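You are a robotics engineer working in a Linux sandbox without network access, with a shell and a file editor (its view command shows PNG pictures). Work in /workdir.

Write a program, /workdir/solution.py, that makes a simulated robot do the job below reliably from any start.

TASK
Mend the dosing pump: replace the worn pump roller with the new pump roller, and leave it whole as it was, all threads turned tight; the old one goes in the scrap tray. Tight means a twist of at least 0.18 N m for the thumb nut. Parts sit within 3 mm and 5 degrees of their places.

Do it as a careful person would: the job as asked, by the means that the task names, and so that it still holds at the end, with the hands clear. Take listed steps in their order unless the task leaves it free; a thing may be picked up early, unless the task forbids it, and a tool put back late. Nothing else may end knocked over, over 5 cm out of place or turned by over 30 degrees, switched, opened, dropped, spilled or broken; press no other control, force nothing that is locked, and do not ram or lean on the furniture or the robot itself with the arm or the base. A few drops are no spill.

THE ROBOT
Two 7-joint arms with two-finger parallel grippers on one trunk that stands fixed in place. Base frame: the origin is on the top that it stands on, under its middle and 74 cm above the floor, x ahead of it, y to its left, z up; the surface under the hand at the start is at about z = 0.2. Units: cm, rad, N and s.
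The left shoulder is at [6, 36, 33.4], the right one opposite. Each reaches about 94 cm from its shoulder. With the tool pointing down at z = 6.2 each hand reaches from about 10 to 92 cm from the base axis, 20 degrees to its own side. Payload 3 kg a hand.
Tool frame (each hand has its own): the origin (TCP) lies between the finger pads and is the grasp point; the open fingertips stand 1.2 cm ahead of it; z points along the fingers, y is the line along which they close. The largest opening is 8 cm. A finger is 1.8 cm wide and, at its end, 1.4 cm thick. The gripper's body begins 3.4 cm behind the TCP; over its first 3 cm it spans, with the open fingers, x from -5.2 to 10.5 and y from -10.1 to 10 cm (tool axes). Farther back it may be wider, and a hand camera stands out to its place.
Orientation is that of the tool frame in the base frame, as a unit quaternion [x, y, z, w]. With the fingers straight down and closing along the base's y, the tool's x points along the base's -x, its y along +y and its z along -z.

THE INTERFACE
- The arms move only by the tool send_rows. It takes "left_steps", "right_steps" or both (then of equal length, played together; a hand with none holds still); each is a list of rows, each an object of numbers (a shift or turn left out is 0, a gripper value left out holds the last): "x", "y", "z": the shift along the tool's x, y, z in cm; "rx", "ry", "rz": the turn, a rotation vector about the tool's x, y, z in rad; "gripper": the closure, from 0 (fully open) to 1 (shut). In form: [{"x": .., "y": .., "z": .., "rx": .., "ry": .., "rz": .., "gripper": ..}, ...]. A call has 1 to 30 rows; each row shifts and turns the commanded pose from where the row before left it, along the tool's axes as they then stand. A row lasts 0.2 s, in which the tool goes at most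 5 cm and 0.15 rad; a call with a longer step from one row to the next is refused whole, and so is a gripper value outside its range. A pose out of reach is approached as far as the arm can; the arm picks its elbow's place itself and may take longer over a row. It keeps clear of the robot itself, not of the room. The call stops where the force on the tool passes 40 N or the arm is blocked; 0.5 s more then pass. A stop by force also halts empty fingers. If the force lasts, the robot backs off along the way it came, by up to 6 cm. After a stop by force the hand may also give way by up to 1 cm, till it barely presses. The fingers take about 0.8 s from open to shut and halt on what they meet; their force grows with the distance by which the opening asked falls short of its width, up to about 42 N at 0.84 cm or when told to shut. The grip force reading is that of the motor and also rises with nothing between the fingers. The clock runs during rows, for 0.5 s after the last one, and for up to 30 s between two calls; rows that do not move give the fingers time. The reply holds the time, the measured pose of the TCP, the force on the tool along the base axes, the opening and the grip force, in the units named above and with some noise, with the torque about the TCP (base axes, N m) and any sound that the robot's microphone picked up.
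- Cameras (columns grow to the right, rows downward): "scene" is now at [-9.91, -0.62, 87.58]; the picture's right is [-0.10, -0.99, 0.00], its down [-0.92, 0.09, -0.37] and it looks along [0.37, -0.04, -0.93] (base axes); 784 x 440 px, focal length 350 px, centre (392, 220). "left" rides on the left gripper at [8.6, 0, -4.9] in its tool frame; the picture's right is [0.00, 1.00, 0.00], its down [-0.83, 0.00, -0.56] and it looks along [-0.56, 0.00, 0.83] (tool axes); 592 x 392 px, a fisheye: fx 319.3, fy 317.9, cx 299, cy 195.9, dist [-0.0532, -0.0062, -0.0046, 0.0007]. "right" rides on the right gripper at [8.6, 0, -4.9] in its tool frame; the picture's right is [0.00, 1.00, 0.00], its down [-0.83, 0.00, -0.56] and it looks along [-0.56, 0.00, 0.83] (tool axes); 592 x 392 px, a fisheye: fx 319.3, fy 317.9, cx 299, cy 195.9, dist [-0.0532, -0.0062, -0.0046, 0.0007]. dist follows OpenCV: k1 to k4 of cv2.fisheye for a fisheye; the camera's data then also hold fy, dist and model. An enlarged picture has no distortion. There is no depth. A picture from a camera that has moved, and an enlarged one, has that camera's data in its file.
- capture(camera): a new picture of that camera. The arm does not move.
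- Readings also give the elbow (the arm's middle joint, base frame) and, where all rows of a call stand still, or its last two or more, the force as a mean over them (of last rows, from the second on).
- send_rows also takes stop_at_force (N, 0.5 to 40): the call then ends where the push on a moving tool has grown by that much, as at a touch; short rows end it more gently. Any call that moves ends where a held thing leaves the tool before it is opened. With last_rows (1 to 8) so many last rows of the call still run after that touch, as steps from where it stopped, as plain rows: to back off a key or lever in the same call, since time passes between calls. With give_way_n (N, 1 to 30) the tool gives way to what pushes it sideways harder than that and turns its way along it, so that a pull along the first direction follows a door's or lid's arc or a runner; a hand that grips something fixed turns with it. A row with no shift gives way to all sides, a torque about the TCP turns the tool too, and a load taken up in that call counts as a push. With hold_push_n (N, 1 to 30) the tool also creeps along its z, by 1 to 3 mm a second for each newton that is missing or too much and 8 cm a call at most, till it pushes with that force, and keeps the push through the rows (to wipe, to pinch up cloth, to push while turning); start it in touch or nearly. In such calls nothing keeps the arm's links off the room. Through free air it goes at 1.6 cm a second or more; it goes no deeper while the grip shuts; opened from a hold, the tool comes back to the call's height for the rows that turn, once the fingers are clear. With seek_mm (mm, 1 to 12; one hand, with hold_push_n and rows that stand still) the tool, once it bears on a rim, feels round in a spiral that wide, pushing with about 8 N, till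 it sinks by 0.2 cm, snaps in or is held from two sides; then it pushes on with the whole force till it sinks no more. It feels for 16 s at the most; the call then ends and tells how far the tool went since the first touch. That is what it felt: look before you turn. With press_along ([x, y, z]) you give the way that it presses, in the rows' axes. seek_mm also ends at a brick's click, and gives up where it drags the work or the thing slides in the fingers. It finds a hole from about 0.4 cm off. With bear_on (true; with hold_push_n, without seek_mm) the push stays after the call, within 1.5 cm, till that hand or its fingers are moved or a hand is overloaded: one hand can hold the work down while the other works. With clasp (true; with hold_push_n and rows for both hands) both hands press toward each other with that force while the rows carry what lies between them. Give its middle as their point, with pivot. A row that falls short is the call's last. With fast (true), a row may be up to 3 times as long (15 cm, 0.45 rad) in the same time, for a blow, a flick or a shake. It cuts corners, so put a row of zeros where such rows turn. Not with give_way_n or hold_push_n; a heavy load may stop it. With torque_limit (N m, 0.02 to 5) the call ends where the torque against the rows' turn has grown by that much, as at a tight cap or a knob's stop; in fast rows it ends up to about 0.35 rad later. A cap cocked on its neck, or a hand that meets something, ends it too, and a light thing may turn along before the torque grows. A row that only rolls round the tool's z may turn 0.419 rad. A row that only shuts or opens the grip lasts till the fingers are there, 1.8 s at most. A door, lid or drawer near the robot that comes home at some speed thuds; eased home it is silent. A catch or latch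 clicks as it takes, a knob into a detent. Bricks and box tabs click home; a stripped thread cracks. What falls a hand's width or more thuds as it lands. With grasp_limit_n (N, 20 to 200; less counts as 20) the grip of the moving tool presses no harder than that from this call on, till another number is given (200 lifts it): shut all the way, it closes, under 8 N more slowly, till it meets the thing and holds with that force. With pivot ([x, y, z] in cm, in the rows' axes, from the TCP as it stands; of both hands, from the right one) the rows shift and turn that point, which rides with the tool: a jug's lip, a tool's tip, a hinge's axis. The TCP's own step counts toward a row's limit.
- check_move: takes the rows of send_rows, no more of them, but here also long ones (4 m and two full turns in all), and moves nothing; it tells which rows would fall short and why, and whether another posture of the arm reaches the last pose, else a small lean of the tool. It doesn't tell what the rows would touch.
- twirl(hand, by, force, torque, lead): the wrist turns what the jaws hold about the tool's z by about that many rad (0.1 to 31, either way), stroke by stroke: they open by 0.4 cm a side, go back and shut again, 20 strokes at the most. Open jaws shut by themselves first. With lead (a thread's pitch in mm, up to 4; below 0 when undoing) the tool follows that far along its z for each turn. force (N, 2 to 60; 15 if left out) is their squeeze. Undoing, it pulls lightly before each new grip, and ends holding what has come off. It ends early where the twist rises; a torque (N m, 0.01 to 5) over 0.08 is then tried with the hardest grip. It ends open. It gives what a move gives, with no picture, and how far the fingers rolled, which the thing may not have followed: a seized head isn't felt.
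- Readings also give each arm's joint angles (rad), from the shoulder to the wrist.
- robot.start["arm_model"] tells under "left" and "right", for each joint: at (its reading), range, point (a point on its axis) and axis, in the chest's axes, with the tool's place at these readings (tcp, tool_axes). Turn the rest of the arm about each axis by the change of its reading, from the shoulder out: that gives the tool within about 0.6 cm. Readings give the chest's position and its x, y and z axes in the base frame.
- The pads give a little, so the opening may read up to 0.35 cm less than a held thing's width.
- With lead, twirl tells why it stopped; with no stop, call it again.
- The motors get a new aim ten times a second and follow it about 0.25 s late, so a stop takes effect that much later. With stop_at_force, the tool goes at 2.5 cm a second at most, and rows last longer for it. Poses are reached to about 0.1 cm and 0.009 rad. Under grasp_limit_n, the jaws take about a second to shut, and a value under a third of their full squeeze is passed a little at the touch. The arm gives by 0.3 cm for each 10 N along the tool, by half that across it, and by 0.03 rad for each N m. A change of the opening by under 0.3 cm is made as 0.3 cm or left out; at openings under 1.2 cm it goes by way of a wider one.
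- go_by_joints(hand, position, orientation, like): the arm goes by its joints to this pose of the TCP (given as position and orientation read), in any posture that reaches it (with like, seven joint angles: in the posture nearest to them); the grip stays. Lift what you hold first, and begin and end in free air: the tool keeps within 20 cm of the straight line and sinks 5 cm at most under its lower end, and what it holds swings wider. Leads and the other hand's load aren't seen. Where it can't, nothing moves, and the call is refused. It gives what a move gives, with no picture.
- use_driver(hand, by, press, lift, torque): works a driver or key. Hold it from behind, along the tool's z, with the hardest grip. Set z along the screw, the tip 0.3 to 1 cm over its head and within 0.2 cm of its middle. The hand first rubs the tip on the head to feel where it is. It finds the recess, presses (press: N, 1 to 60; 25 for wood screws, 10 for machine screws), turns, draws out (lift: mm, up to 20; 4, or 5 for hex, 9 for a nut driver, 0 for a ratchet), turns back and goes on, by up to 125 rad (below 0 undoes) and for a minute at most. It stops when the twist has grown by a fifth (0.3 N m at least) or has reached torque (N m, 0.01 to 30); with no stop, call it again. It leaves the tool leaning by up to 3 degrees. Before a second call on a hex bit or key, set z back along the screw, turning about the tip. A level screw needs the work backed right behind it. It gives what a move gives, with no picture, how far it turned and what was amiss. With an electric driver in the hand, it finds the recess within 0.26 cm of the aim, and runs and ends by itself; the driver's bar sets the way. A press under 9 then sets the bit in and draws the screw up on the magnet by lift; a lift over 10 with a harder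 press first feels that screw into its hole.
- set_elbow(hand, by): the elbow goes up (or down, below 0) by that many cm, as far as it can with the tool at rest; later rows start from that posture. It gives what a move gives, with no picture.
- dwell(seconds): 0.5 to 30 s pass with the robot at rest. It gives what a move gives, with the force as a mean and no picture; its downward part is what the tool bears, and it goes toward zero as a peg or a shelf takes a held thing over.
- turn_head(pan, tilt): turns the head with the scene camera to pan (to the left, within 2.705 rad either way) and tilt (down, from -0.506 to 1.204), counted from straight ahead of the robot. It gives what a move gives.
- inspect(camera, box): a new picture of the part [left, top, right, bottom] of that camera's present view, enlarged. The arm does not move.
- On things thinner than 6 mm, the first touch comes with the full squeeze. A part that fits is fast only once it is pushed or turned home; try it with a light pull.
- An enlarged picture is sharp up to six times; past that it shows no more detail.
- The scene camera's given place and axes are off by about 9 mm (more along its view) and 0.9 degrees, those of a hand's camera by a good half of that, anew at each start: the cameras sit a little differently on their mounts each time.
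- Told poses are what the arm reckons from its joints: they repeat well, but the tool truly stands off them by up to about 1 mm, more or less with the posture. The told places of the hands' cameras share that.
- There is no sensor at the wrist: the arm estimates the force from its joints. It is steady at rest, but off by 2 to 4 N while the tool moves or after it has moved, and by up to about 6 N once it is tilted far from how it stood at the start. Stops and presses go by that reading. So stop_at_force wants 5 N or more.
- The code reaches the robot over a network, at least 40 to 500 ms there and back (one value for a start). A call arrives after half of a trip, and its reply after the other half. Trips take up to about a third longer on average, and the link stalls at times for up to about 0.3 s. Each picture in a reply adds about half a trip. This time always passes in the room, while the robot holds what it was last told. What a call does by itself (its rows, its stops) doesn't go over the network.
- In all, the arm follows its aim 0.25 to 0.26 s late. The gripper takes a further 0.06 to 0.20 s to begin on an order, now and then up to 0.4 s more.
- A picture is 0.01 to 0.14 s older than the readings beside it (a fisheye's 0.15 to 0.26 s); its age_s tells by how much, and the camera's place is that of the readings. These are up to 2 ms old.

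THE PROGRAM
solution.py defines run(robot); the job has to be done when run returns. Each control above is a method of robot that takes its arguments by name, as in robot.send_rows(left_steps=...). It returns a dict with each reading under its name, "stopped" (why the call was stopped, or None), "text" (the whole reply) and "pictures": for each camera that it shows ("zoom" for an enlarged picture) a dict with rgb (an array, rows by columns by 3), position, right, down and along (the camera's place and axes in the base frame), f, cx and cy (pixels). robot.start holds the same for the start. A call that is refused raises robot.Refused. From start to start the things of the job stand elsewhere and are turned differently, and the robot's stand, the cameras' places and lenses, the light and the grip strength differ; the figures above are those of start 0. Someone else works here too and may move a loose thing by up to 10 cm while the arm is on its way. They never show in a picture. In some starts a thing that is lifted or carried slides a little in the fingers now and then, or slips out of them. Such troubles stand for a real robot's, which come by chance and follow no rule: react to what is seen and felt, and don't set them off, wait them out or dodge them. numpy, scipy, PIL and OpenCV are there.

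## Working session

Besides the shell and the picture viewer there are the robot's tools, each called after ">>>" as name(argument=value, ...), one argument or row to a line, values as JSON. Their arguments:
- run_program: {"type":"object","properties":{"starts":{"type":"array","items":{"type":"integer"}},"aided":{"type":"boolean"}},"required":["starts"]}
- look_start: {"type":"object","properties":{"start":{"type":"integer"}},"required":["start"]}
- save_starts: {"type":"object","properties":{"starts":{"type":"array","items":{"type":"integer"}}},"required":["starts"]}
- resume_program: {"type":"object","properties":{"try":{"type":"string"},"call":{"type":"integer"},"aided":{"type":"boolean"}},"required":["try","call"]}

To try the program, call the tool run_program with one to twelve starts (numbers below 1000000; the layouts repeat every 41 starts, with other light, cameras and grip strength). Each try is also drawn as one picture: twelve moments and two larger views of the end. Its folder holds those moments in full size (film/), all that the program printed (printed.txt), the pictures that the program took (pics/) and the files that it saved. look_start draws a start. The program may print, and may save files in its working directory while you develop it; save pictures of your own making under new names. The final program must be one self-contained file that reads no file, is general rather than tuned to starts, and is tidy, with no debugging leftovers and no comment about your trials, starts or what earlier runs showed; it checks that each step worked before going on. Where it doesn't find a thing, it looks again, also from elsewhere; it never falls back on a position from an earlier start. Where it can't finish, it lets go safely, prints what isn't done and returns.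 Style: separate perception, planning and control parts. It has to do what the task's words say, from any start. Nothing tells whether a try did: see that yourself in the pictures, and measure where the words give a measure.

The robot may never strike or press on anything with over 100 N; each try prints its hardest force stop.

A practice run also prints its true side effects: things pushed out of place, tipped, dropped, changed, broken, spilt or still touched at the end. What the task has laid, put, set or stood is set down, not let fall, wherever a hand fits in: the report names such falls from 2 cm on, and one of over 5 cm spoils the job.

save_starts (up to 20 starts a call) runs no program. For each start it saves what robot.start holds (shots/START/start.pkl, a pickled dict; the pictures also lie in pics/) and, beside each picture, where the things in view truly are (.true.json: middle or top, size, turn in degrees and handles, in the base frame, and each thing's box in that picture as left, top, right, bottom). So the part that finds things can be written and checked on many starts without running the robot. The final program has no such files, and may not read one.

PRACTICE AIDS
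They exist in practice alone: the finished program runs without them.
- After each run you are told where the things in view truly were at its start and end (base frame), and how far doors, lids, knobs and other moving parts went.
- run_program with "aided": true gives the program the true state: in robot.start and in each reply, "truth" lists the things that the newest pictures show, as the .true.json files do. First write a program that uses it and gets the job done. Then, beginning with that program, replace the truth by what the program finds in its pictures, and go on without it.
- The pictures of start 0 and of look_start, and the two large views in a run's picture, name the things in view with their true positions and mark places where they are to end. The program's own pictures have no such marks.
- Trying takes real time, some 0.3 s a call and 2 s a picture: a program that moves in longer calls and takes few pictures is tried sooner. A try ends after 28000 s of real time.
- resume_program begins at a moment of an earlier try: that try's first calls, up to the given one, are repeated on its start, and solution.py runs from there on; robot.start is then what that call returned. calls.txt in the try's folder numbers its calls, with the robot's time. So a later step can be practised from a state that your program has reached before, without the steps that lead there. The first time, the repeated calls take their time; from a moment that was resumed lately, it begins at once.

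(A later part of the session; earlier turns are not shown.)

```bash
cd /workdir && cat src/4_planning.py
```

```text
# ======================================================================================================
# Planning
# ======================================================================================================

FINGERS_DOWN = turn(y=np.pi)
SPINS = np.array(turned(np.eye(4), 24))
CAMERA_IN_HAND = np.array([[8.6, 0.0, -4.9]])
HOVER = 3.2                                    # a grasp or a set-down begins this far above its place
FINGER_ROOM = 1.2                              # the jaws open by this much more than a thing's width
REST_POSTURE = np.array([0, -0.4, 0, 2.25, 0, 1.29, -0.8])
CAMERA_POST = cylinder(6.0, 0, 70).moved(turn(y=-0.2))


def balls_in_box(low, high, radius):
    """Rows (x, y, z, radius) of overlapping balls that fill a box."""
    lines = [np.linspace(a + radius, b - radius, int(np.ceil((b - a - 2.01 * radius) / (1.5 * radius))) + 1)
             for a, b in zip(low, high)]
    return np.array(list(product(*lines, [radius])))


def balls_along(start, end, radius):
    middles = np.linspace(start, end, int(norm(np.subtract(end, start)) / (0.8 * radius)) + 2)
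    return np.column_stack([middles, np.full(len(middles), radius)])


HAND_BODY = np.concatenate([
    balls_in_box((-3.0, -10.2, -9.0), (3.0, 10.2, -3.4), 1.6),
    balls_in_box((-5.3, 5.0, -8.0), (-2.1, 10.2, -4.8), 1.6),
    balls_in_box((3.0, -1.6, -9.0), (8.0, 1.6, -5.8), 1.6),
    balls_in_box((7.2, -2.2, -8.8), (12.0, 2.2, -3.8), 1.6)])
FINGER = np.concatenate([balls_in_box((-0.9, 0, -1.0), (0.9, 1.4, 1.2), 0.4),
                         balls_in_box((-1.0, 0.2, -3.4), (1.0, 2.6, -0.4), 1.0)])


def hand_balls(opening, load=None, held=None):
    """The hand in the tool frame, with the shape `load` at the pose `held` in it."""
    finger = FINGER + [0, opening / 2, 0, 0]
    balls = [HAND_BODY, finger, finger * [1, -1, 1, 1]]
    for solid in load.solids if load else []:
        for side in (-1, 1):
            rim = rounded_rectangle(side * solid.half[2], *solid.half[:2], solid.rounding)[::3]
            balls.append(np.pad(transform(held @ solid.pose, rim), ((0, 0), (0, 1))))
    return np.concatenate(balls)


def angle_about(axis, start, end):
    return np.arctan2(np.cross(start, end) @ axis, (start * end).sum(-1) - (start @ axis) * (end @ axis))


def two_turns(first, second, start, end, branch):
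    """The angles about two crossing axes that take `start` to `end`; NaN where there are none."""
    cos, normal = first @ second, np.cross(first, second)
    a = (cos * (start @ second) - end @ first) / (cos ** 2 - 1)
    b = (cos * (end @ first) - start @ second) / (cos ** 2 - 1)
    with np.errstate(invalid="ignore"):
        c = branch * np.sqrt((1 - a ** 2 - b ** 2 - 2 * a * b * cos) / (normal @ normal))
    between = np.outer(a, first) + np.outer(b, second) + np.outer(c, normal)
    return angle_about(first, between, end), angle_about(second, start, between)


class Arm:
    """The kinematics and the bulk of one arm."""

    def __init__(self, start, side):
        model = start["arm_model"][side]
        chest = make_pose(start["chest position"], np.transpose(start["chest axes"]))
        self.zero = np.array(model["at"])
        self.low, self.high = np.transpose(model["range"])
        self.points = transform(chest, np.array(model["point"]))
        self.axes = unit(model["axis"] @ chest[:3, :3].T)
        self.tool_at_zero = chest @ make_pose(model["tcp"], Rotation.from_matrix(model["tool_axes"]).inv().as_matrix())
        self.shoulder, self.elbow, self.wrist = shoulder, elbow, wrist = self.points[1::2]
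        self.trunk = np.concatenate([balls_along(shoulder * [1, 1, 0.3], shoulder, 6.8),
                                     balls_along(shoulder * [1, 1, 0], shoulder * [1, 1, 0] - [8, 0, 0], 10)])
        flange, crown = transform(self.tool_at_zero, np.array([[0, 0, -14.0], [0, 0, -25.0]]))
        self.limbs = [
            (1, balls_along(shoulder - 7 * self.axes[1], shoulder + 7 * self.axes[1], 6.8)),
            (3, balls_along(shoulder, elbow, 7.5)),
            (4, balls_along(elbow - 6 * self.axes[3], elbow + 6 * self.axes[3], 6.5)),
            (4, balls_along(elbow, wrist, 6.0)),
            (5, balls_along(wrist + 7.5 * self.axes[5], (wrist + elbow) / 2 + 4 * self.axes[5], 5.5)),
            (6, balls_along(flange, crown, 5.2)),
            (7, balls_along(*transform(self.tool_at_zero, np.array([[0, 0, -12.5], [4.5, -4.5, -12.5]])), 3.0))]

    def spin(self, joint, by):
        return rotation(np.outer(np.nan_to_num(by), self.axes[joint]))

    def links(self, postures):
        """How each link, from the base to the hand, has moved from its place at `zero`."""
        moves = [np.eye(4)]
        for joint, point in enumerate(self.points):
            spin = self.spin(joint, postures[:, joint] - self.zero[joint])
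            moves.append(moves[-1] @ make_pose(point - spin @ point, spin))
        return moves

    def tool(self, postures):
        return self.links(postures)[-1] @ self.tool_at_zero

    def balls(self, postures, hand, first_link=1):
        """The middles (posture, ball, 3) and the radii of the balls that make up the arm and the hand."""
        moves = self.links(postures)
        parts = [(moves[link], balls) for link, balls in self.limbs if link >= first_link]
        parts.append((moves[-1] @ self.tool_at_zero, hand))
        return (np.concatenate([transform(move, balls[:, :3]) for move, balls in parts], 1),
                np.concatenate([balls[:, 3] for _, balls in parts]))

    def postures(self, pose):
        """The postures that reach the pose, for closely spaced angles of the last joint."""
        rolls = np.arange(self.low[6], self.high[6], 0.05) - self.zero[6]
        by7, wrist_branch, shoulder_branch = np.array(list(product(rolls, (-1, 1), (-1, 1)))).T
        unroll = self.spin(6, -by7)
        link6 = pose @ inv(self.tool_at_zero) @ make_pose(self.points[6] - unroll @ self.points[6], unroll)
        back = transform(inv(link6), self.shoulder[None])[:, 0] - self.wrist
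        upper, lower = self.shoulder - self.elbow, self.wrist - self.elbow
        with np.errstate(invalid="ignore"):
            bend = np.arccos((upper @ upper + lower @ lower - (back ** 2).sum(1)) / (2 * norm(upper) * norm(lower)))
        bend_at_zero = angle_about(self.axes[3], lower, upper)
        by4 = bend_at_zero - np.sign(bend_at_zero) * bend
        by5, by6 = two_turns(*self.axes[4:6], unit(back), unit(upper @ self.spin(3, by4) - lower), wrist_branch)
        link3 = link6[:, :3, :3] @ inv(self.spin(3, by4) @ self.spin(4, by5) @ self.spin(5, by6))
        by1, by2 = two_turns(*self.axes[:2], self.axes[2], link3 @ self.axes[2], shoulder_branch)
        twist = inv(self.spin(0, by1) @ self.spin(1, by2)) @ link3
        by3 = angle_about(self.axes[2], self.axes[3], twist @ self.axes[3])
        postures = self.zero + np.stack([by1, by2, by3, by4, by5, by6, by7], 1)
        postures = self.low + (postures[np.isfinite(postures).all(1)] - self.low) % (2 * np.pi)
        return postures[self.slack(postures).min(1) > 0.02]

    def slack(self, postures):
        return np.minimum(postures - self.low, self.high - postures)

    def strain(self, postures):
        """How awkward each posture is: joints near their ends, and a twisted upper arm."""
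        return 8 * (np.maximum(0.5 - self.slack(postures), 0) ** 2).sum(1) + 0.5 * np.abs(postures[:, 2])

    def track(self, postures, poses):
        """The postures nearest to the given ones that reach the poses, or None if one falls short."""
        for _ in range(25):
            moves = self.links(postures)
            tool = moves[-1] @ self.tool_at_zero
            error = np.hstack([(place_of(poses) - place_of(tool)) / 30, rotation_vector(poses @ inv(tool))])
            if np.abs(error).max() < 0.005:
                return postures
            axes = np.stack([move[:, :3, :3] @ axis for move, axis in zip(moves[1:], self.axes)], 1)
            points = np.concatenate([transform(move, point[None]) for move, point in zip(moves[1:], self.points)], 1)
            rates = np.concatenate([np.cross(axes, place_of(tool)[:, None] - points) / 30, axes], 2)
            step = (error[:, None] @ np.linalg.pinv(rates))[:, 0]
            postures = np.clip(postures + np.clip(step, -0.3, 0.3), self.low, self.high)
        return None


@dataclass
class Obstacles:
    """All that is in the way. Beyond `examined` cm from `middle`, tall things are taken to stand."""
    solids: list
    balls: np.ndarray
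    middle: np.ndarray
    examined: float

    def to_things(self, points):
        flat = points.reshape(-1, 3)
        distances = [(cdist(flat, self.balls[:, :3]) - self.balls[:, 3]).min(1)]
        return np.min(distances + [solid.distance(flat) for solid in self.solids], 0).reshape(points.shape[:-1])

    def distance(self, points):
        beyond = norm((points - self.middle)[..., :2], axis=-1) - self.examined
        return np.minimum(self.to_things(points), points[..., 2] - np.clip(2 * beyond, BENCH, 30))

    def room(self, balls, poses):
        return (self.distance(transform(poses, balls[:, :3])) - balls[:, 3]).min(-1)

    def in_sight(self, points, eyes):
        """Whether nothing stands between each point and its eye."""
        return (self.to_things(np.linspace(points, eyes - 5 * unit(eyes - points), 50)[1:]) > 0).all(0)


class Stance(NamedTuple):
    cost: float
    pose: np.ndarray                           # of the tool at work
    posture: np.ndarray                        # from which the tool goes there in a straight line


def raised(poses, by):
    """The tool poses moved up, as nearly as that goes without a shift along the jaws."""
    jaws = poses[..., :3, 1]
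    return make_pose(place_of(poses) + by * unit(UP - jaws * jaws[..., 2:]), poses[..., :3, :3])


def between(start, end, step):
    return np.linspace(start, end, int(np.abs(end - start).max() / step) + 2)


@dataclass
class Planner:
    """Plans for one arm, from its present posture and with the hand as it now is."""
    arm: Arm
    posture: np.ndarray
    hand: np.ndarray
    obstacles: Obstacles

    def room(self, postures, hand):
        """The least distance of the arm from everything, its own trunk included, at each posture."""
        middles, radii = self.arm.balls(postures, hand, first_link=4)
        moves = self.arm.links(postures)
        own = [(moves[0], self.arm.trunk)] + [(moves[link], balls) for link, balls in self.arm.limbs[:2]]
        outer, outer_radii = self.arm.balls(postures, hand[:len(HAND_BODY)], first_link=5)
        rooms = [(self.obstacles.distance(middles) - radii).min(1)]
        for move, balls in own:
            gaps = cdist(transform(inv(move), outer).reshape(-1, 3), balls[:, :3]) - balls[:, 3]
            rooms.append((gaps.min(1).reshape(len(postures), -1) - outer_radii).min(1))
        return np.min(rooms, 0)

    def stance(self, poses, hand, hover=0.0, least_room=0.05, costs=0.0):
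        """The best of the tool poses that the arm reaches, from `hover` above; None if there is none."""
        rooms = np.min([self.obstacles.room(hand, raised(poses, by)) for by in {0, hover / 2, hover}], 0)
        here = self.arm.tool(self.posture[None])[0]
        costs = costs + 1.5 * np.maximum(2.5 - self.obstacles.room(HAND_BODY, poses), 0) + 2 * np.maximum(1 - rooms, 0)
        order = np.argsort(costs + 0.2 * norm(rotation_vector(poses @ inv(here)), axis=1))
        options = (self.reach(poses[i], hand, hover, costs[i]) for i in order if rooms[i] > least_room)
        return min(islice(filter(None, options), 12), key=lambda stance: stance.cost, default=None)

    def reach(self, pose, hand, hover, cost):
        at_work = self.arm.postures(pose)
        above = self.arm.postures(raised(pose, hover)) if hover and len(at_work) else at_work
        if not len(above):
            return None
        gaps = cdist(above, at_work)
        at_work = at_work[gaps.argmin(1)]
        costs = (cost + np.maximum(self.arm.strain(above), self.arm.strain(at_work)) + gaps.min(1)
                 + 0.2 * np.abs(above - self.posture).sum(1))
        best = costs.argsort()[:12:3]
        rooms = self.room(np.concatenate([above[best], at_work[best]]), HAND_BODY).reshape(2, -1).min(0)
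        costs = np.where((rooms > 0.05) & (gaps.min(1)[best] < 0.5), costs[best] + np.maximum(3 - rooms, 0), np.inf)
        return Stance(costs.min(), pose, above[best[costs.argmin()]]) if costs.min() < np.inf else None

    def passage_test(self, goal, margin):
        """A test for paths to the goal: they keep the margin, or what room there is near their ends."""
        ends = np.array([self.posture, goal])
        at_ends = self.room(ends, self.hand) - 0.3

        def is_free(postures):
            needed = np.minimum((at_ends + 3 * cdist(postures, ends)).min(1), margin)
            return (self.room(postures, self.hand) > needed).all()
        return is_free

    def straight_way(self, goal):
        """Tool poses that go up, across and down to the goal posture, as low as is safe; or None."""
        is_free = self.passage_test(goal, 1.2)
        start, end = place_of(self.arm.tool(np.array([self.posture, goal])))
        count = int(max(norm(end - start), np.abs(goal - self.posture).max() / 0.07)) + 2
        crossing = np.linspace(self.posture, goal, count)
        for rise in (0, 1, 2, 4, 6, 9, 13, 18):
            over = [np.append(point[:2], max(start[2], end[2]) + rise) for point in (start, end)]
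            climb, descent = between(start, over[0], 1.0), between(over[1], end, 1.0)
            guesses = np.pad(crossing, ((len(climb), len(descent)), (0, 0)), "edge")
            poses = make_pose(np.concatenate([climb, np.linspace(*over, count), descent]),
                              self.arm.tool(guesses)[:, :3, :3])
            postures = self.arm.track(guesses, poses)
            if postures is None or np.abs(np.diff(postures, axis=0)).max() > 0.2:
                return None
            if is_free(postures):
                return poses
        return None

    def joint_way(self, goal, random):
        """Postures that lead to the goal by free, even turns of the joints (two random trees); or None."""
        is_free = self.passage_test(goal, 2.0)

        def joined(start, end):
            return all(is_free(between(start, end, step)) for step in (0.25, 0.03))

        trees = [[[self.posture]], [[goal]]]
        way = [self.posture, goal] if joined(self.posture, goal) else None
        for attempt in range(3000):
            if way:
                break
            tree, other = trees[attempt % 2], trees[1 - attempt % 2]
            branch = tree[random.integers(len(tree))]
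            tip = np.clip(branch[-1] + random.normal(0, 0.3, 7), self.arm.low + 0.03, self.arm.high - 0.03)
            if joined(branch[-1], tip):
                tree.append(branch + [tip])
                nearest = min(other, key=lambda branch: norm(branch[-1] - tip))
                if joined(tip, nearest[-1]):
                    way = (tree[-1] + nearest[::-1])[::-1 if attempt % 2 else 1]
        if not way:
            return None
        way = np.concatenate([between(start, end, 0.15) for start, end in zip(way, way[1:])])
        steps, at = [], 0
        while at < len(way) - 1:
            onward = next((i for i in range(len(way) - 1, at + 1, -1) if joined(way[at], way[i])), at + 1)
            steps.extend(between(way[at], way[onward], 0.6)[1:])
            at = onward
        return steps

    def viewpoint(self, point, heights, unlike=()):
        """A stance from which the hand's camera sees the point, from another side than the eyes `unlike`."""
        options = list(product(enumerate(heights), (0, 4, -4), SPINS))
        poses = np.array([make_pose(point) @ spin @ shift(aside, 0, height) @ FINGERS_DOWN
                          for (_, height), aside, spin in options])
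        costs = np.array([0.6 * rank + 0.2 * abs(aside) for (rank, _), aside, _ in options])
        eyes = transform(poses, CAMERA_IN_HAND)[:, 0]
        directions = unit(eyes - point)
        good = self.obstacles.in_sight(point, eyes) & (directions[:, 2] > 0.7)
        for eye in unlike:
            costs += 10 * np.maximum(0.65 - norm(directions - unit(eye - point), axis=1), 0)
        return self.stance(poses[good], self.hand, least_room=0.8, costs=costs[good]) if good.any() else None

    def out_of_the_way(self, point):
        """A posture at rest that leaves the space over the point to the other arm; None if it is left already."""
        bearings = np.arange(self.arm.low[0] + 0.1, self.arm.high[0], 0.1)
        postures = np.vstack([self.posture, REST_POSTURE + np.outer(bearings, np.eye(7)[0])])
        middles, _ = self.arm.balls(postures, HAND_BODY[::6])
        nearness = np.maximum(1 - norm((middles - point)[..., :2], axis=-1) / 50, 0) * (middles[..., 2] < 55)
        costs = (nearness ** 2).sum(1) + 0.1 * np.abs(postures - self.posture).max(1)
        return postures[costs.argmin()] if costs.min() < costs[0] - 0.15 else None


def symmetries(shape):
    """The turns that leave a thing as it is."""
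    if shape is COVER:
        return np.eye(4)[None]
    flipped = [shift(z=shape.height) @ turn(y=np.pi) @ SPINS] if shape.reversible else []
    return np.concatenate([SPINS] + flipped)


def grips(shape):
    """Pairs of the tool's pose on a thing and the width between the jaws, best first."""
    from_above = shift(z=shape.grip) @ FINGERS_DOWN
    if shape is COVER:
        return [(spin @ from_above, shape.width) for spin in sorted(SPINS, key=lambda spin: abs(spin[0, 1]))]
    slanted = [shift(z=shape.waist) @ FINGERS_DOWN @ turn(y=side * np.radians(slant)) @ shift(z=-back)
               for slant in (20, 35, 45, 55, 65, 90, 120) for back in (0.2, 0.6) for side in (-1, 1)]
    by_the_ends = [shift(z=shape.height / 2) @ turn(x=side * np.pi / 2) @ shift(z=-0.5) for side in (-1, 1)]
    return [(grip, shape.width) for grip in [from_above] + slanted] + [(grip, shape.height) for grip in by_the_ends]


class Places(NamedTuple):
    """Poses at which a thing may be put down, and what speaks against each."""
    poses: np.ndarray
    costs: np.ndarray


def attitudes(shape, lying=False):
    """The ways to set a thing down on a level top at the origin: upright or nearly, or else on its side."""
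    if lying:
        poses = np.array([spin @ shape.rests[-1] @ roll for spin in SPINS[::2] for roll in SPINS[::6]])
        return Places(poses, np.zeros(len(poses)))
    leans = {COVER: [0], NUT: [0, -0.15, 0.15]}.get(shape, [0, -0.17, 0.17, -0.35, 0.35])
    poses = np.concatenate([SPINS @ shift(z=abs(lean)) @ turn(y=lean) for lean in leans])
    return Places(poses, np.repeat(8 * np.abs(leans), len(SPINS)))


def spread_over(points, costs, places):
    return Places(np.concatenate([make_pose(point) @ places.poses for point in points]),
                  np.add.outer(costs, places.costs).ravel())


@dataclass(eq=False)
class Thing:
    name: str
    shape: Shape
    pose: np.ndarray = None                    # None while it is held or has to be looked for
    last: np.ndarray = None                    # the last pose that it was known to have


class Scene:
    """What is known of the things on the bench."""

    def __init__(self):
        self.pump, self.leaflet = Thing("pump", PUMP), Thing("leaflet", LEAFLET)
        self.tray, self.cover = Thing("scrap tray", TRAY), Thing("cover", COVER)
        self.new_roller, self.worn_roller = Thing("new roller", NEW_ROLLER), Thing("worn roller", WORN_ROLLER)
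        self.nuts = [Thing("first thumb nut", NUT), Thing("second thumb nut", NUT)]
        self.loose = [self.tray, self.cover, self.new_roller, self.worn_roller, *self.nuts]
        self.rotor = []                        # solids inside the pump
        self.examined = 38.0
        self.spots = self.bare = None          # points on the bench, and how far round each it was seen bare

    @property
    def middle(self):
        return place_of(self.pump.pose)

    def obstacles(self, balls, without=None):
        things = [thing for thing in [self.pump, self.leaflet, *self.loose] if thing.pose is not None]
        solids = [solid.moved(thing.pose) for thing in things if thing is not without for solid in thing.shape.solids]
        if self.leaflet.pose is None:
            return Obstacles([CAMERA_POST], balls, np.zeros(3), 0.0)
        return Obstacles(solids + self.rotor + [CAMERA_POST], balls, self.middle, self.examined)

    def free_places(self, thing, obstacles, arms, lying=False):
        """Bare places near the pump, within reach of the arms, at which the thing can be put aside."""
        size = thing.shape.radius
        room = obstacles.to_things(self.spots + 0.5 * UP) - size
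        costs = (0.1 * norm(self.spots - self.middle, axis=1) + 0.5 * np.maximum(5 - room, 0)
                 + 4 * np.maximum(1 - self.bare / min(size, 6), 0) + 100 * (room < 0.1 * (9 - size) ** 2 - 1))
        for arm in arms:
            reach = norm((self.spots - arm.shoulder)[:, :2], axis=1)
            costs += np.maximum(24 - reach, 0) + np.maximum(reach - 73, 0)
        chosen = []
        for index in costs.argsort():
            if len(chosen) < 10 and costs[index] < 100 and (norm(self.spots[chosen] - self.spots[index], axis=1) > 3).all():
                chosen.append(index)
        return spread_over(self.spots[chosen], costs[chosen], attitudes(thing.shape, lying))

    def in_tray(self, thing):
        offset = place_of(inv(self.tray.pose) @ make_pose(thing.shape.middle_at(thing.pose)))
        return (np.abs(offset) < [4.0, 4.7, 2.0]).all()
```

```bash
cd /workdir && head -c 29000 src/5_control.py
```

```text
# ======================================================================================================
# Control
# ======================================================================================================

TOUCH = 6.0                                    # N, the lightest push that the arm tells from its own noise
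TIGHTENING = 0.3                               # N m, safely over the 0.18 N m that count as tight
PITCH = 1.0                                    # mm
ATTEMPTS = 10
CLOSE_LOOK, WIDE_LOOK = (7.0, 4.5, 2.7), (20.0, 15.0, 11.0)  # heights of the TCP over what is looked at, best first
SEEN, GLIMPSED = 0.5, 0.35                     # the least scores of a thing in plain view, and of one partly hidden


class Setback(Exception):
    """A step has not worked."""


class Hand:
    """One arm with its gripper and its camera."""

    def __init__(self, robot, side):
        self.robot, self.side, self.readings = robot, side, robot.start
        self.arm = Arm(robot.start, side)
        self.mount = None                      # the camera's error, once it is measured
        self.load = self.held = None           # the thing in the jaws, and its pose in the tool frame
        self.load_width = 0.0

    def reading(self, name):
        return np.array(self.readings[f"{self.side}_{name}"])

    @property
    def pose(self):
        return make_pose(self.reading("position"), Rotation.from_quat(self.reading("orientation")).as_matrix())

    @property
    def posture(self):
        return self.reading("joint angles")

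    @property
    def width(self):
        return float(self.reading("width"))

    def balls(self):
        """The whole arm as it stands, as an obstacle."""
        middles, radii = self.arm.balls(self.posture[None], hand_balls(self.width))
        return np.concatenate([self.arm.trunk, np.column_stack([middles[0], radii])])

    def call(self, control, **arguments):
        """Runs a control and returns why it stopped, or "". Notices when the load is gone."""
        try:
            self.readings = getattr(self.robot, control)(**arguments)
        except self.robot.Refused as refusal:
            raise Setback(f"the robot refused {control}: {refusal}") from None
        stopped = self.readings["stopped"] or ""
        if self.load and ("left the tool" in stopped or self.width < 0.5 * self.load_width):
            lost, self.load = self.load, None
            lost.last = self.pose @ self.held
            self.open(lost.shape.width + FINGER_ROOM)
            raise Setback(f"the {lost.name} has slipped out of the fingers")
        return stopped

    def send(self, rows, **options):
        return self.call("send_rows", **{f"{self.side}_steps": rows}, **options)

    def paced(self, poses, pace):
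        """The way from here through the poses, cut into steps that fit a row and go `pace` cm at most."""
        poses = np.array([self.pose, *poses])
        steps = inv(poses[:-1]) @ poses[1:]
        lengths = np.maximum(norm(place_of(steps), axis=1) / pace, norm(rotation_vector(steps), axis=1) / 0.13)
        way = np.append(0, np.cumsum(lengths + 1e-6))
        at = np.linspace(0, way[-1], int(way[-1]) + 2)[1:]
        return make_pose(interp1d(way, place_of(poses), axis=0)(at),
                         Slerp(way, Rotation.from_matrix(poses[:, :3, :3]))(at).as_matrix())

    def rows(self, poses):
        steps = inv(np.array([self.pose, *poses[:-1]])) @ poses
        return [dict(zip(("x", "y", "z", "rx", "ry", "rz"), step))
                for step in np.hstack([place_of(steps), rotation_vector(steps)]).tolist()]

    def can_follow(self, poses):
        sparse = poses[np.unique(np.linspace(0, len(poses) - 1, 30).astype(int))]
        try:
            return "fall short" not in self.robot.check_move(**{f"{self.side}_steps": self.rows(sparse)})["text"]
        except self.robot.Refused:
            return False

    def follow(self, poses, pace=2.0, **options):
        """Moves the tool through the poses and returns why it stopped short, or ""."""
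        poses = self.paced(poses, pace)
        for first in range(0, len(poses), 30):
            stopped = self.send(self.rows(poses[first:first + 30]), **options)
            if stopped:
                return stopped
        return ""

    def move(self, *poses, pace=2.0, **options):
        """Moves the tool through free air."""
        stopped = self.follow(poses, pace, **options)
        if stopped:
            raise Setback(f"the {self.side} hand was stopped: {stopped}")

    def align(self, pose):
        """Moves the tool to a nearby pose, gently and as exactly as it can."""
        for _ in range(3):
            self.move(pose, pace=0.5, stop_at_force=2 * TOUCH)
            if norm(place_of(self.pose) - place_of(pose)) < 0.06:
                return
        if norm(place_of(self.pose) - place_of(pose)) > 0.25:
            raise Setback(f"the {self.side} hand does not get to its place")

    def rise_to(self, height):
        self.move(raised(self.pose, max(height - self.pose[2, 3], 0.5)), pace=0.5, stop_at_force=35)

    def swing(self, posture):
        pose = self.arm.tool(posture[None])[0]
        stopped = self.call("go_by_joints", hand=self.side, position=place_of(pose).tolist(),
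                            orientation=Rotation.from_matrix(pose[:3, :3]).as_quat().tolist(), like=posture.tolist())
        if stopped:
            raise Setback(f"the {self.side} arm was stopped: {stopped}")

    def open(self, opening):
        self.send([{"gripper": 1 - opening / 8}, {}])

    def close(self):
        self.send([{"gripper": 1.0}, {}], grasp_limit_n=200)

    def carry(self, thing, pose):
        self.load, self.held, self.load_width = thing, inv(self.pose) @ pose, self.width
        thing.pose = None

    def let_go(self):
        self.load.pose = self.load.last = self.pose @ self.held
        self.load = None

    def release(self):
        self.let_go()
        self.open(self.load_width + FINGER_ROOM)

    def twirl(self, way, lowest=np.inf, **options):
        """Turns a nut on (way 1) or off (-1) until that comes to an end, and returns how it ended."""
        start = place_of(self.pose)
        for turns in range(3, 18, 3):
            stopped = self.call("twirl", hand=self.side, by=way * 6 * np.pi, force=25, lead=way * PITCH, **options)
            if stopped:
                return stopped
            height = start[2] - way * turns * PITCH / 10
            self.align(make_pose(np.append(start[:2], max(height, min(lowest, start[2]))), self.pose[:3, :3]))
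        return ""

    def picture(self):
        """What the camera shows once the arm has come to rest, with its error taken out if that is known."""
        self.call("dwell", seconds=0.5)
        view = View.of(self.robot.capture(camera=self.side)["pictures"][self.side])
        return view if self.mount is None else view.corrected(self.mount)


class Mover:
    """Takes either hand from place to place, clear of the things and of the other arm."""

    def __init__(self, robot, scene):
        self.scene = scene
        self.hands = [Hand(robot, "right"), Hand(robot, "left")]  # the one that works on the pump comes first
        self.random = np.random.default_rng(0)

    def other(self, hand):
        return self.hands[self.hands[0] is hand]

    def planner(self, hand, without=None):
        balls = hand_balls(hand.width, hand.load and hand.load.shape, hand.held)
        return Planner(hand.arm, hand.posture, balls, self.scene.obstacles(self.other(hand).balls(), without))

    def travel(self, hand, posture):
        poses = self.planner(hand).straight_way(posture)
        if poses is not None and hand.can_follow(poses):
            hand.move(*poses)
            if np.abs(hand.posture - posture)[3:].max() < 0.4 and norm(place_of(hand.pose - poses[-1])) < 0.3:
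                return
        postures = self.planner(hand).joint_way(posture, self.random)
        if postures is None:
            raise Setback(f"the {hand.side} arm finds no free way")
        for step in postures:
            hand.swing(step)

    def clear_the_way(self, hand, point):
        """Takes this hand's arm away from the space over the point."""
        posture = self.planner(hand).out_of_the_way(point)
        if posture is not None:
            self.travel(hand, posture)

    def choose_hand(self):
        """Puts first the hand that reaches both nuts with the least strain."""
        def strain(hand):
            poses = [self.scene.pump.pose @ stud @ shift(z=NUT.grip + HOVER) @ SPINS[::2] @ FINGERS_DOWN for stud in STUDS]
            return max(hand.arm.strain(np.concatenate([hand.arm.postures(pose) for pose in each])).min(initial=np.inf)
                       for each in poses)
        self.hands.sort(key=strain)

    def withdraw(self, hand):
        if place_of(hand.pose)[2] < 30:
            x, y, _ = place_of(hand.pose) - hand.arm.shoulder
            self.travel(hand, REST_POSTURE + np.arctan2(y, x) * np.eye(7)[0])


class Scout:
    """Takes the cameras to where they are needed and keeps the scene up to date."""

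    def __init__(self, robot, scene, mover):
        self.robot, self.scene, self.mover = robot, scene, mover
        self.head_view = View.of(robot.start["pictures"]["scene"])
        self.head_error = np.zeros(3)

    def face(self, point):
        x, y, z = point - self.head_view.eye
        self.robot.turn_head(pan=float(np.clip(np.arctan2(y, x), -2.7, 2.7)),
                             tilt=float(min(np.arctan2(-z, np.hypot(x, y)), 1.2)))
        self.robot.dwell(seconds=0.5)
        self.head_view = View.of(self.robot.capture(camera="scene")["pictures"]["scene"])

    def overview(self, point, half_span):
        """An enlarged view from the head of the bench round the point."""
        size = np.array(self.head_view.rgb.shape[1::-1])
        half = size * min(half_span * self.head_view.focal[0] / norm(point - self.head_view.eye) / size[1], 0.5)
        middle = np.clip(self.head_view.project(point + self.head_error), half, size - half)
        corners = np.concatenate([middle - half, middle + half]).astype(int).tolist()
        view = View.of(self.robot.inspect(camera="scene", box=corners)["pictures"]["zoom"])
        return replace(view, pose=make_pose(-self.head_error) @ view.pose)

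    def viewpoint(self, hand, point, heights, without=None, unlike=()):
        self.scene.examined = max(self.scene.examined, norm((point - self.scene.middle)[:2]) + 18)
        self.mover.clear_the_way(self.mover.other(hand), point)
        return self.mover.planner(hand, without).viewpoint(point, heights, [view.eye for view in unlike])

    def look(self, hand, point, heights, without=None, unlike=()):
        """Takes the hand to where its camera sees the point, and returns the view."""
        stance = self.viewpoint(hand, point, heights, without, unlike)
        if stance is None:
            raise Setback(f"the {hand.side} hand cannot look at {np.round(point)}")
        self.mover.travel(hand, stance.posture)
        return hand.picture()

    def find_pump(self):
        """Finds the pump, and the leaflet that faces it, from the head."""
        ahead = np.array([35, 0, BENCH])
        for attempt, aside in enumerate((0, 40, -40, 0, 40, -40)):
            if attempt > 2:
                for hand in self.mover.hands:
                    self.mover.clear_the_way(hand, ahead + [0, aside, 0])
            if attempt > 0:
                self.face(ahead + [0, aside, 0])
            for rough in islice(distinct(search(self.head_view, PUMP, ahead, 75), PUMP), 3):
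                pump = spot(self.overview(place_of(rough.pose), 16), PUMP, place_of(rough.pose), 3, LEVEL)
                if pump.score > SEEN:
                    self.note_pump(pump.pose)
                    self.mover.choose_hand()
                    return self.find_leaflet()
        raise Setback("the pump is not to be seen")

    def note_pump(self, pose):
        self.scene.pump.pose, self.scene.cover.pose = pose, pose @ COVER_SEAT
        self.scene.rotor = [cylinder(PIN_CIRCLE + 1, 0, ROTOR_TOP + 2.2).moved(pose)]
        for nut, stud in zip(self.scene.nuts, STUDS):
            nut.pose = pose @ stud

    def find_leaflet(self):
        def faces_pump(sighting):
            return place_of(inv(sighting.pose) @ self.scene.pump.pose)[0] < -6

        for hand in reversed(self.mover.hands):
            self.mover.clear_the_way(hand, self.scene.middle)
            self.face(self.scene.middle)
            leaflet = spot(self.head_view, LEAFLET, self.scene.middle, 28, LEVEL, possible=faces_pump)
            if leaflet.score > SEEN:
                break
        if leaflet.pose is None:
            raise Setback("it is not to be seen where the leaflet stands")
        self.scene.leaflet.pose = leaflet.pose

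    def calibrate(self, hand, thing, aims):
        """Measures the error of the hand's camera, and the thing, in views of pairs (point, heights)."""
        views, poses = [], []
        for point, heights in aims:
            view = self.look(hand, point, heights, unlike=views)
            sighting = spot(view, thing.shape, on_bench(place_of(thing.pose)), 4)
            if sighting.pose is not None:
                views.append(view)
                poses.append(sighting.pose)
        if len(views) > 2:
            mount, sighting = calibrate(views, thing.shape, poses)
            if sighting.score > SEEN + 0.1:
                hand.mount, thing.pose = mount, sighting.pose
                return [view.corrected(mount) for view in views]
        raise Setback(f"the views of the {thing.name} do not agree")

    def survey_pump(self):
        """Measures the pump, the leaflet and the bare bench round them from close by."""
        scene, hand = self.scene, self.mover.hands[0]
        knob, *nuts = (thing.shape.top_at(thing.pose) for thing in [scene.cover, *scene.nuts])
        aims = [(knob, CLOSE_LOOK), (knob, CLOSE_LOOK)] + [(point, CLOSE_LOOK[-1:]) for point in (*nuts, knob)]
        views = self.calibrate(hand, scene.pump, aims)
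        self.note_pump(scene.pump.pose)
        from_head = spot(self.head_view, PUMP, scene.middle, 5, LEVEL)
        if from_head.score > SEEN:
            self.head_error = place_of(from_head.pose) - scene.middle
        views.append(replace(self.head_view, pose=make_pose(-self.head_error) @ self.head_view.pose))
        scene.leaflet.pose = refine(views[-1:], LEAFLET, make_pose(-self.head_error) @ scene.leaflet.pose, LEVEL).pose
        scene.spots = (scene.middle + grid(27, 1.5)).reshape(-1, 3)
        obstacles = scene.obstacles(np.concatenate([hand.balls() for hand in self.mover.hands]))
        scene.bare = np.max([bare_radius(view, scene.spots) * obstacles.in_sight(scene.spots, view.eye)
                             for view in views], 0)

    def sightings(self, view, thing, point, half_span):
        """The poses near the point, on the bench or on the pump, at which a fresh view may show the thing."""
        shape = thing.shape
        obstacles = self.scene.obstacles(np.concatenate([hand.balls() for hand in self.mover.hands]), without=thing)
        rough = search(view, shape, on_bench(point), half_span)
        if shape is not TRAY and thing.last is not None and norm(on_bench(point) - self.scene.middle) < half_span + 7:
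            over = on_bench(point) if half_span < 8 else self.scene.middle
            for level in (ROTOR_TOP, COVER_SEAT[2, 3] + 0.3, COVER_SEAT[2, 3] + 2):
                rough += search(view, shape, over + level * UP, min(half_span, 8))

        def possible(sighting):
            return (obstacles.in_sight(shape.top_at(sighting.pose), view.eye)
                    and np.mean(obstacles.to_things(transform(sighting.pose, shape.points)) < -0.2) < 0.2
                    and (shape is not NEW_ROLLER or is_white(view, shape, sighting.pose)))

        rough = filter(possible, distinct(best_first(rough), shape, 3))
        return best_first(filter(possible, (refine([view], shape, each.pose, LOOSE) for each in islice(rough, 12))))

    def examine(self, hand, thing, guess):
        """Looks at a likely pose from two sides; if the thing is there, notes its exact pose."""
        shape, thing.pose = thing.shape, guess
        if hand.mount is None:
            self.calibrate(hand, thing, [(shape.top_at(guess), CLOSE_LOOK)] * 4)
        first = self.look(hand, shape.top_at(thing.pose), CLOSE_LOOK, thing)
        likely = self.sightings(first, thing, shape.top_at(thing.pose), 3)[:3]
        likely.append(refine([first], shape, thing.pose, LOOSE))
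        if best_of(likely).score < GLIMPSED:
            return False
        thing.pose = best_of(likely).pose
        views = [first, self.look(hand, shape.top_at(thing.pose), CLOSE_LOOK, thing, unlike=[first])]
        best = best_of(refine(views, shape, sighting.pose, FREE, 0.8) for sighting in likely)
        if best.score < SEEN or min(match(view, shape, best.pose) for view in views) < GLIMPSED:
            return False
        thing.pose = thing.last = settled(views, shape, best.pose, guess if thing.last is None else thing.last)
        return True

    def guesses(self, thing):
        """Poses at which the thing may be: where it was, then what ever wider looks turn up."""
        if thing.pose is not None:
            yield thing.pose
        hand = self.mover.hands[0]
        near = self.scene.middle if thing.last is None else on_bench(place_of(thing.last))
        round_about = [near] + [near + place_of(spin @ shift(18)) for spin in SPINS[::4]]
        looks = [(hand.picture, near)] + [(partial(self.overview, point, 16), point) for point in round_about]
        looks += [(partial(self.look, hand, point + UP, WIDE_LOOK), point) for point in round_about]
        for look, point in looks:
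            with suppress(Setback):
                found = distinct(self.sightings(look(), thing, point, 18), thing.shape)
                yield from (sighting.pose for sighting in islice(found, 2) if sighting.score > SEEN)

    def locate(self, thing):
        """Finds the thing and measures its pose from close by."""
        tried = []
        for guess in self.guesses(thing):
            top = thing.shape.top_at(guess)
            hands = (hand for hand in self.mover.hands if self.viewpoint(hand, top, CLOSE_LOOK, thing))
            hand = next(hands, None) if sum(norm(top - before) < 1.5 for before in tried) < 2 else None
            if hand and self.examine(hand, thing, guess):
                return
            tried.append(top)
            thing.pose = None
        raise Setback(f"the {thing.name} is not to be found")

    def find_worn_roller(self):
        """Finds the worn roller in the open pump, and returns the seat that it stands on."""
        scene, roller = self.scene, self.scene.worn_roller
        view = self.look(self.mover.hands[0], scene.middle + (ROTOR_TOP + 2.3) * UP, CLOSE_LOOK)
        sighting = spot(view, roller.shape, scene.middle + ROTOR_TOP * UP, 3, LEVEL, [np.eye(4)])
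        if sighting.score < SEEN or abs(norm((place_of(sighting.pose) - scene.middle)[:2]) - PIN_CIRCLE) > 0.4:
            raise Setback("no worn roller is to be seen in the pump")
        others = [make_pose(scene.middle) @ spin @ make_pose(-scene.middle) @ sighting.pose for spin in SPINS[8::8]]
        scene.rotor = [roller.shape.solids[0].moved(pose) for pose in others] + [PIN.moved(sighting.pose)]
        roller.pose = sighting.pose
        self.locate(roller)
        return make_pose(np.append(place_of(roller.pose)[:2], BENCH + ROTOR_TOP))

    def keep_track(self):
        """Looks from the head whether things on the bench have been moved."""
        for thing in self.scene.loose:
            if thing.pose is not None and place_of(thing.pose)[2] < 2:
                view = self.overview(place_of(thing.pose), 14)
                if refine([view], thing.shape, thing.pose, LEVEL, 0.8).score < GLIMPSED:
                    sighting = best_of(self.sightings(view, thing, place_of(thing.pose), 11))
                    if sighting.score > SEEN:
                        thing.pose = sighting.pose

    def confirm(self, hand, thing):
        """Makes sure that the thing below the hand is still where it was measured; returns the small difference."""
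        sighting = refine([hand.picture()], thing.shape, thing.pose, LEVEL)
        offset = thing.shape.middle_at(sighting.pose) - thing.shape.middle_at(thing.pose)
        if sighting.score < GLIMPSED or norm(offset) > 0.3:
            raise Setback(f"the {thing.name} is no longer where it was")
        return offset

    def check_load(self, hand):
        """Measures how the load sits in the jaws."""
        view, shape = hand.picture(), hand.load.shape
        sighting = best_of(refine([view], shape, hand.pose @ hand.held, IN_JAWS, reach, hand.pose[:3, :3])
                           for reach in (0.3, 0.8))
        if sighting.score > GLIMPSED:
            hand.held = inv(hand.pose) @ sighting.pose


class Aside:
    """A goal for a thing: any free place on the bench."""

    def __init__(self, scout, lying=False):
        self.scout, self.scene, self.mover, self.lying = scout, scout.scene, scout.mover, lying

    def prepare(self):
        self.scout.keep_track()

    def suits(self, held):
        return True

    def places(self, hand, thing):
        arms = {hand.arm, self.mover.hands[0].arm}
        return self.scene.free_places(thing, self.mover.planner(hand, thing).obstacles, arms, self.lying)

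    def put(self, hand, pose):
        """Lowers the load until the ground bears it, and lets go."""
        tool = pose @ inv(hand.held)
        hand.move(raised(tool, 0.8), pace=0.5, stop_at_force=2 * TOUCH)
        if not hand.follow([raised(tool, -1.0)], pace=0.1, stop_at_force=TOUCH):
            raise Setback(f"nothing bears the {hand.load.name}")
        hand.release()

    def reached(self, thing):
        return thing.shape.middle_at(thing.pose)[2] < 3 and not self.scene.in_tray(thing)


class IntoTray(Aside):
    """A goal for a thing: the floor of the scrap tray."""

    def prepare(self):
        self.scout.locate(self.scene.tray)

    def places(self, hand, thing):
        offsets = grid(1.5, 1.5).reshape(-1, 3)
        either_way = Places(*map(np.concatenate, zip(attitudes(thing.shape), attitudes(thing.shape, lying=True))))
        return spread_over(transform(self.scene.tray.pose, offsets + TRAY_FLOOR * UP), norm(offsets, axis=1), either_way)

    def reached(self, thing):
        self.scout.locate(self.scene.tray)
        return self.scene.in_tray(thing)


class OntoSeat:
    """A goal for a thing: a seat on the pump, with pins or studs `depth` cm long that go into the thing."""

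    def __init__(self, scout, seat, depth):
        self.scout, self.seat, self.depth = scout, seat, depth

    def prepare(self):
        pass

    def suits(self, held):
        return lean_of(held @ FINGERS_DOWN) < 0.3

    def places(self, hand, thing):
        poses = self.seat @ symmetries(thing.shape)[:len(SPINS)]
        return Places(poses, np.zeros(len(poses)))

    def slide_on(self, hand, pose, enough):
        """Slides the load down until it is no more than `enough` cm over its seat, feeling for the hole if need be."""
        def gap():
            return place_of(hand.pose @ hand.held - pose)[2]

        hand.align(shift(z=self.depth + 0.5) @ pose @ inv(hand.held))
        self.scout.check_load(hand)
        if not self.suits(hand.held):
            raise Setback(f"the {hand.load.name} has shifted in the jaws")
        hand.align(shift(z=self.depth + 0.25) @ pose @ inv(hand.held))
        hand.follow([shift(z=-0.4) @ pose @ inv(hand.held)], pace=0.1, stop_at_force=TOUCH)
        if gap() > enough:
            hand.send([{}] * 5, hold_push_n=15, seek_mm=3)
        if gap() > enough:
            raise Setback(f"the {hand.load.name} does not go onto its seat")

    def put(self, hand, pose):
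        self.slide_on(hand, pose, 0.25)
        hand.release()

    def reached(self, thing):
        return norm(place_of(thing.pose - self.seat)) < 0.25 and lean_of(thing.pose) < 0.07


class OntoStud(OntoSeat):
    """A goal for a nut: screwed down tight on a stud."""

    def __init__(self, scout, seat):
        super().__init__(scout, seat, BENCH + STUD_TOP - seat[2, 3])

    def suits(self, held):
        return lean_of(held @ FINGERS_DOWN) < 0.07 and norm(place_of(held)[:2]) < 0.2

    def put(self, hand, pose):
        self.slide_on(hand, pose, self.depth - 0.1)
        hand.let_go()
        if "torque asked" not in hand.twirl(1, lowest=place_of(self.seat)[2] + NUT.grip, torque=TIGHTENING):
            raise Setback("the nut does not come tight")


class Fitter:
    """Moves things to their goals, and checks each time that they are there."""

    def __init__(self, scout):
        self.scout, self.scene, self.mover = scout, scout.scene, scout.mover
        self.halfway = [Aside(scout), Aside(scout, lying=True)]  # for things that have to be gripped anew

    def bring(self, thing, goal):
        placed = False
        for _ in range(ATTEMPTS):
            try:
                hand = next((hand for hand in self.mover.hands if hand.load is thing), None)
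                if hand:
                    self.put(hand, self.halfway)
                    continue
                self.scout.locate(thing)
                if placed and goal.reached(thing):
                    return
                placed = False
                placed = self.put(*self.pick(thing, goal)) is goal
            except Setback as setback:
                print(f"Trying again, as {setback}.")
        raise Setback(f"the {thing.name} could not be brought to its place")

    def plan_pick(self, hand, thing, goal):
        """A stance to take the thing with a grip that also lets it be put at the goal, and the grip's width."""
        planner, places = self.mover.planner(hand, thing), goal.places(hand, thing)
        for grip, width in grips(thing.shape):
            if goal.suits(inv(grip)):
                balls = hand_balls(width + FINGER_ROOM)
                stance = planner.stance(thing.pose @ symmetries(thing.shape) @ grip, balls, HOVER)
                if stance and planner.stance(places.poses @ grip, balls, HOVER, costs=places.costs):
                    return stance, grip, width
        return None

    def pick(self, thing, goal):
        """Takes the thing up. Returns the hand, and the goals that are open to it, best first."""
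        goals = [goal, *self.halfway]
        main, other = self.mover.hands
        for hand, first in ((main, 0), (main, 1), (main, 2), (other, 1), (other, 2)):
            self.mover.clear_the_way(self.mover.other(hand), place_of(thing.pose))
            plan = self.plan_pick(hand, thing, goals[first])
            if plan and hand is other and self.scout.examine(hand, thing, thing.pose):
                plan = self.plan_pick(hand, thing, goals[first])
            if plan:
                self.take(hand, thing, *plan)
                return hand, goals[first:]
        raise Setback(f"no hand can get at the {thing.name}")

    def take(self, hand, thing, stance, grip, width):
        hand.open(width + FINGER_ROOM)
        self.mover.travel(hand, stance.posture)
        tool = make_pose(self.scout.confirm(hand, thing)) @ stance.pose
        try:
            hand.align(raised(tool, 1.5))
            hand.align(tool)
            studs = place_of(self.scene.pump.pose @ STUDS)
            if thing.shape is NUT and norm((place_of(thing.pose) - studs) / [0.5, 0.5, 1.5], axis=1).min() < 1:
                if "come off" not in hand.twirl(-1):
                    raise Setback(f"the {thing.name} does not come off")
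                tool = hand.pose
            hand.close()
            if abs(hand.width - width + 0.1) > 0.35:
                raise Setback(f"the jaws have missed the {thing.name}")
        except Setback:
            hand.open(width + FINGER_ROOM)
            hand.rise_to(stance.pose[2, 3] + HOVER)
            raise
        hand.carry(thing, tool @ inv(grip))
        self.scout.check_load(hand)
        hand.rise_to(stance.pose[2, 3] + HOVER)
        self.scout.check_load(hand)

    def put(self, hand, goals):
        """Puts the load at the first of the goals that can be reached as it is held, and returns that goal."""
        thing = hand.load
        for goal in (goal for goal in goals if goal.suits(hand.held)):
            goal.prepare()
            places, balls = goal.places(hand, thing), hand_balls(hand.width + FINGER_ROOM)
            stance = self.mover.planner(hand).stance(places.poses @ inv(hand.held), balls, HOVER, costs=places.costs)
            if stance:
                pose = stance.pose @ hand.held
                self.mover.travel(hand, stance.posture)
                self.scout.check_load(hand)
                try:
                    goal.put(hand, pose)
                finally:
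                    hand.rise_t
```

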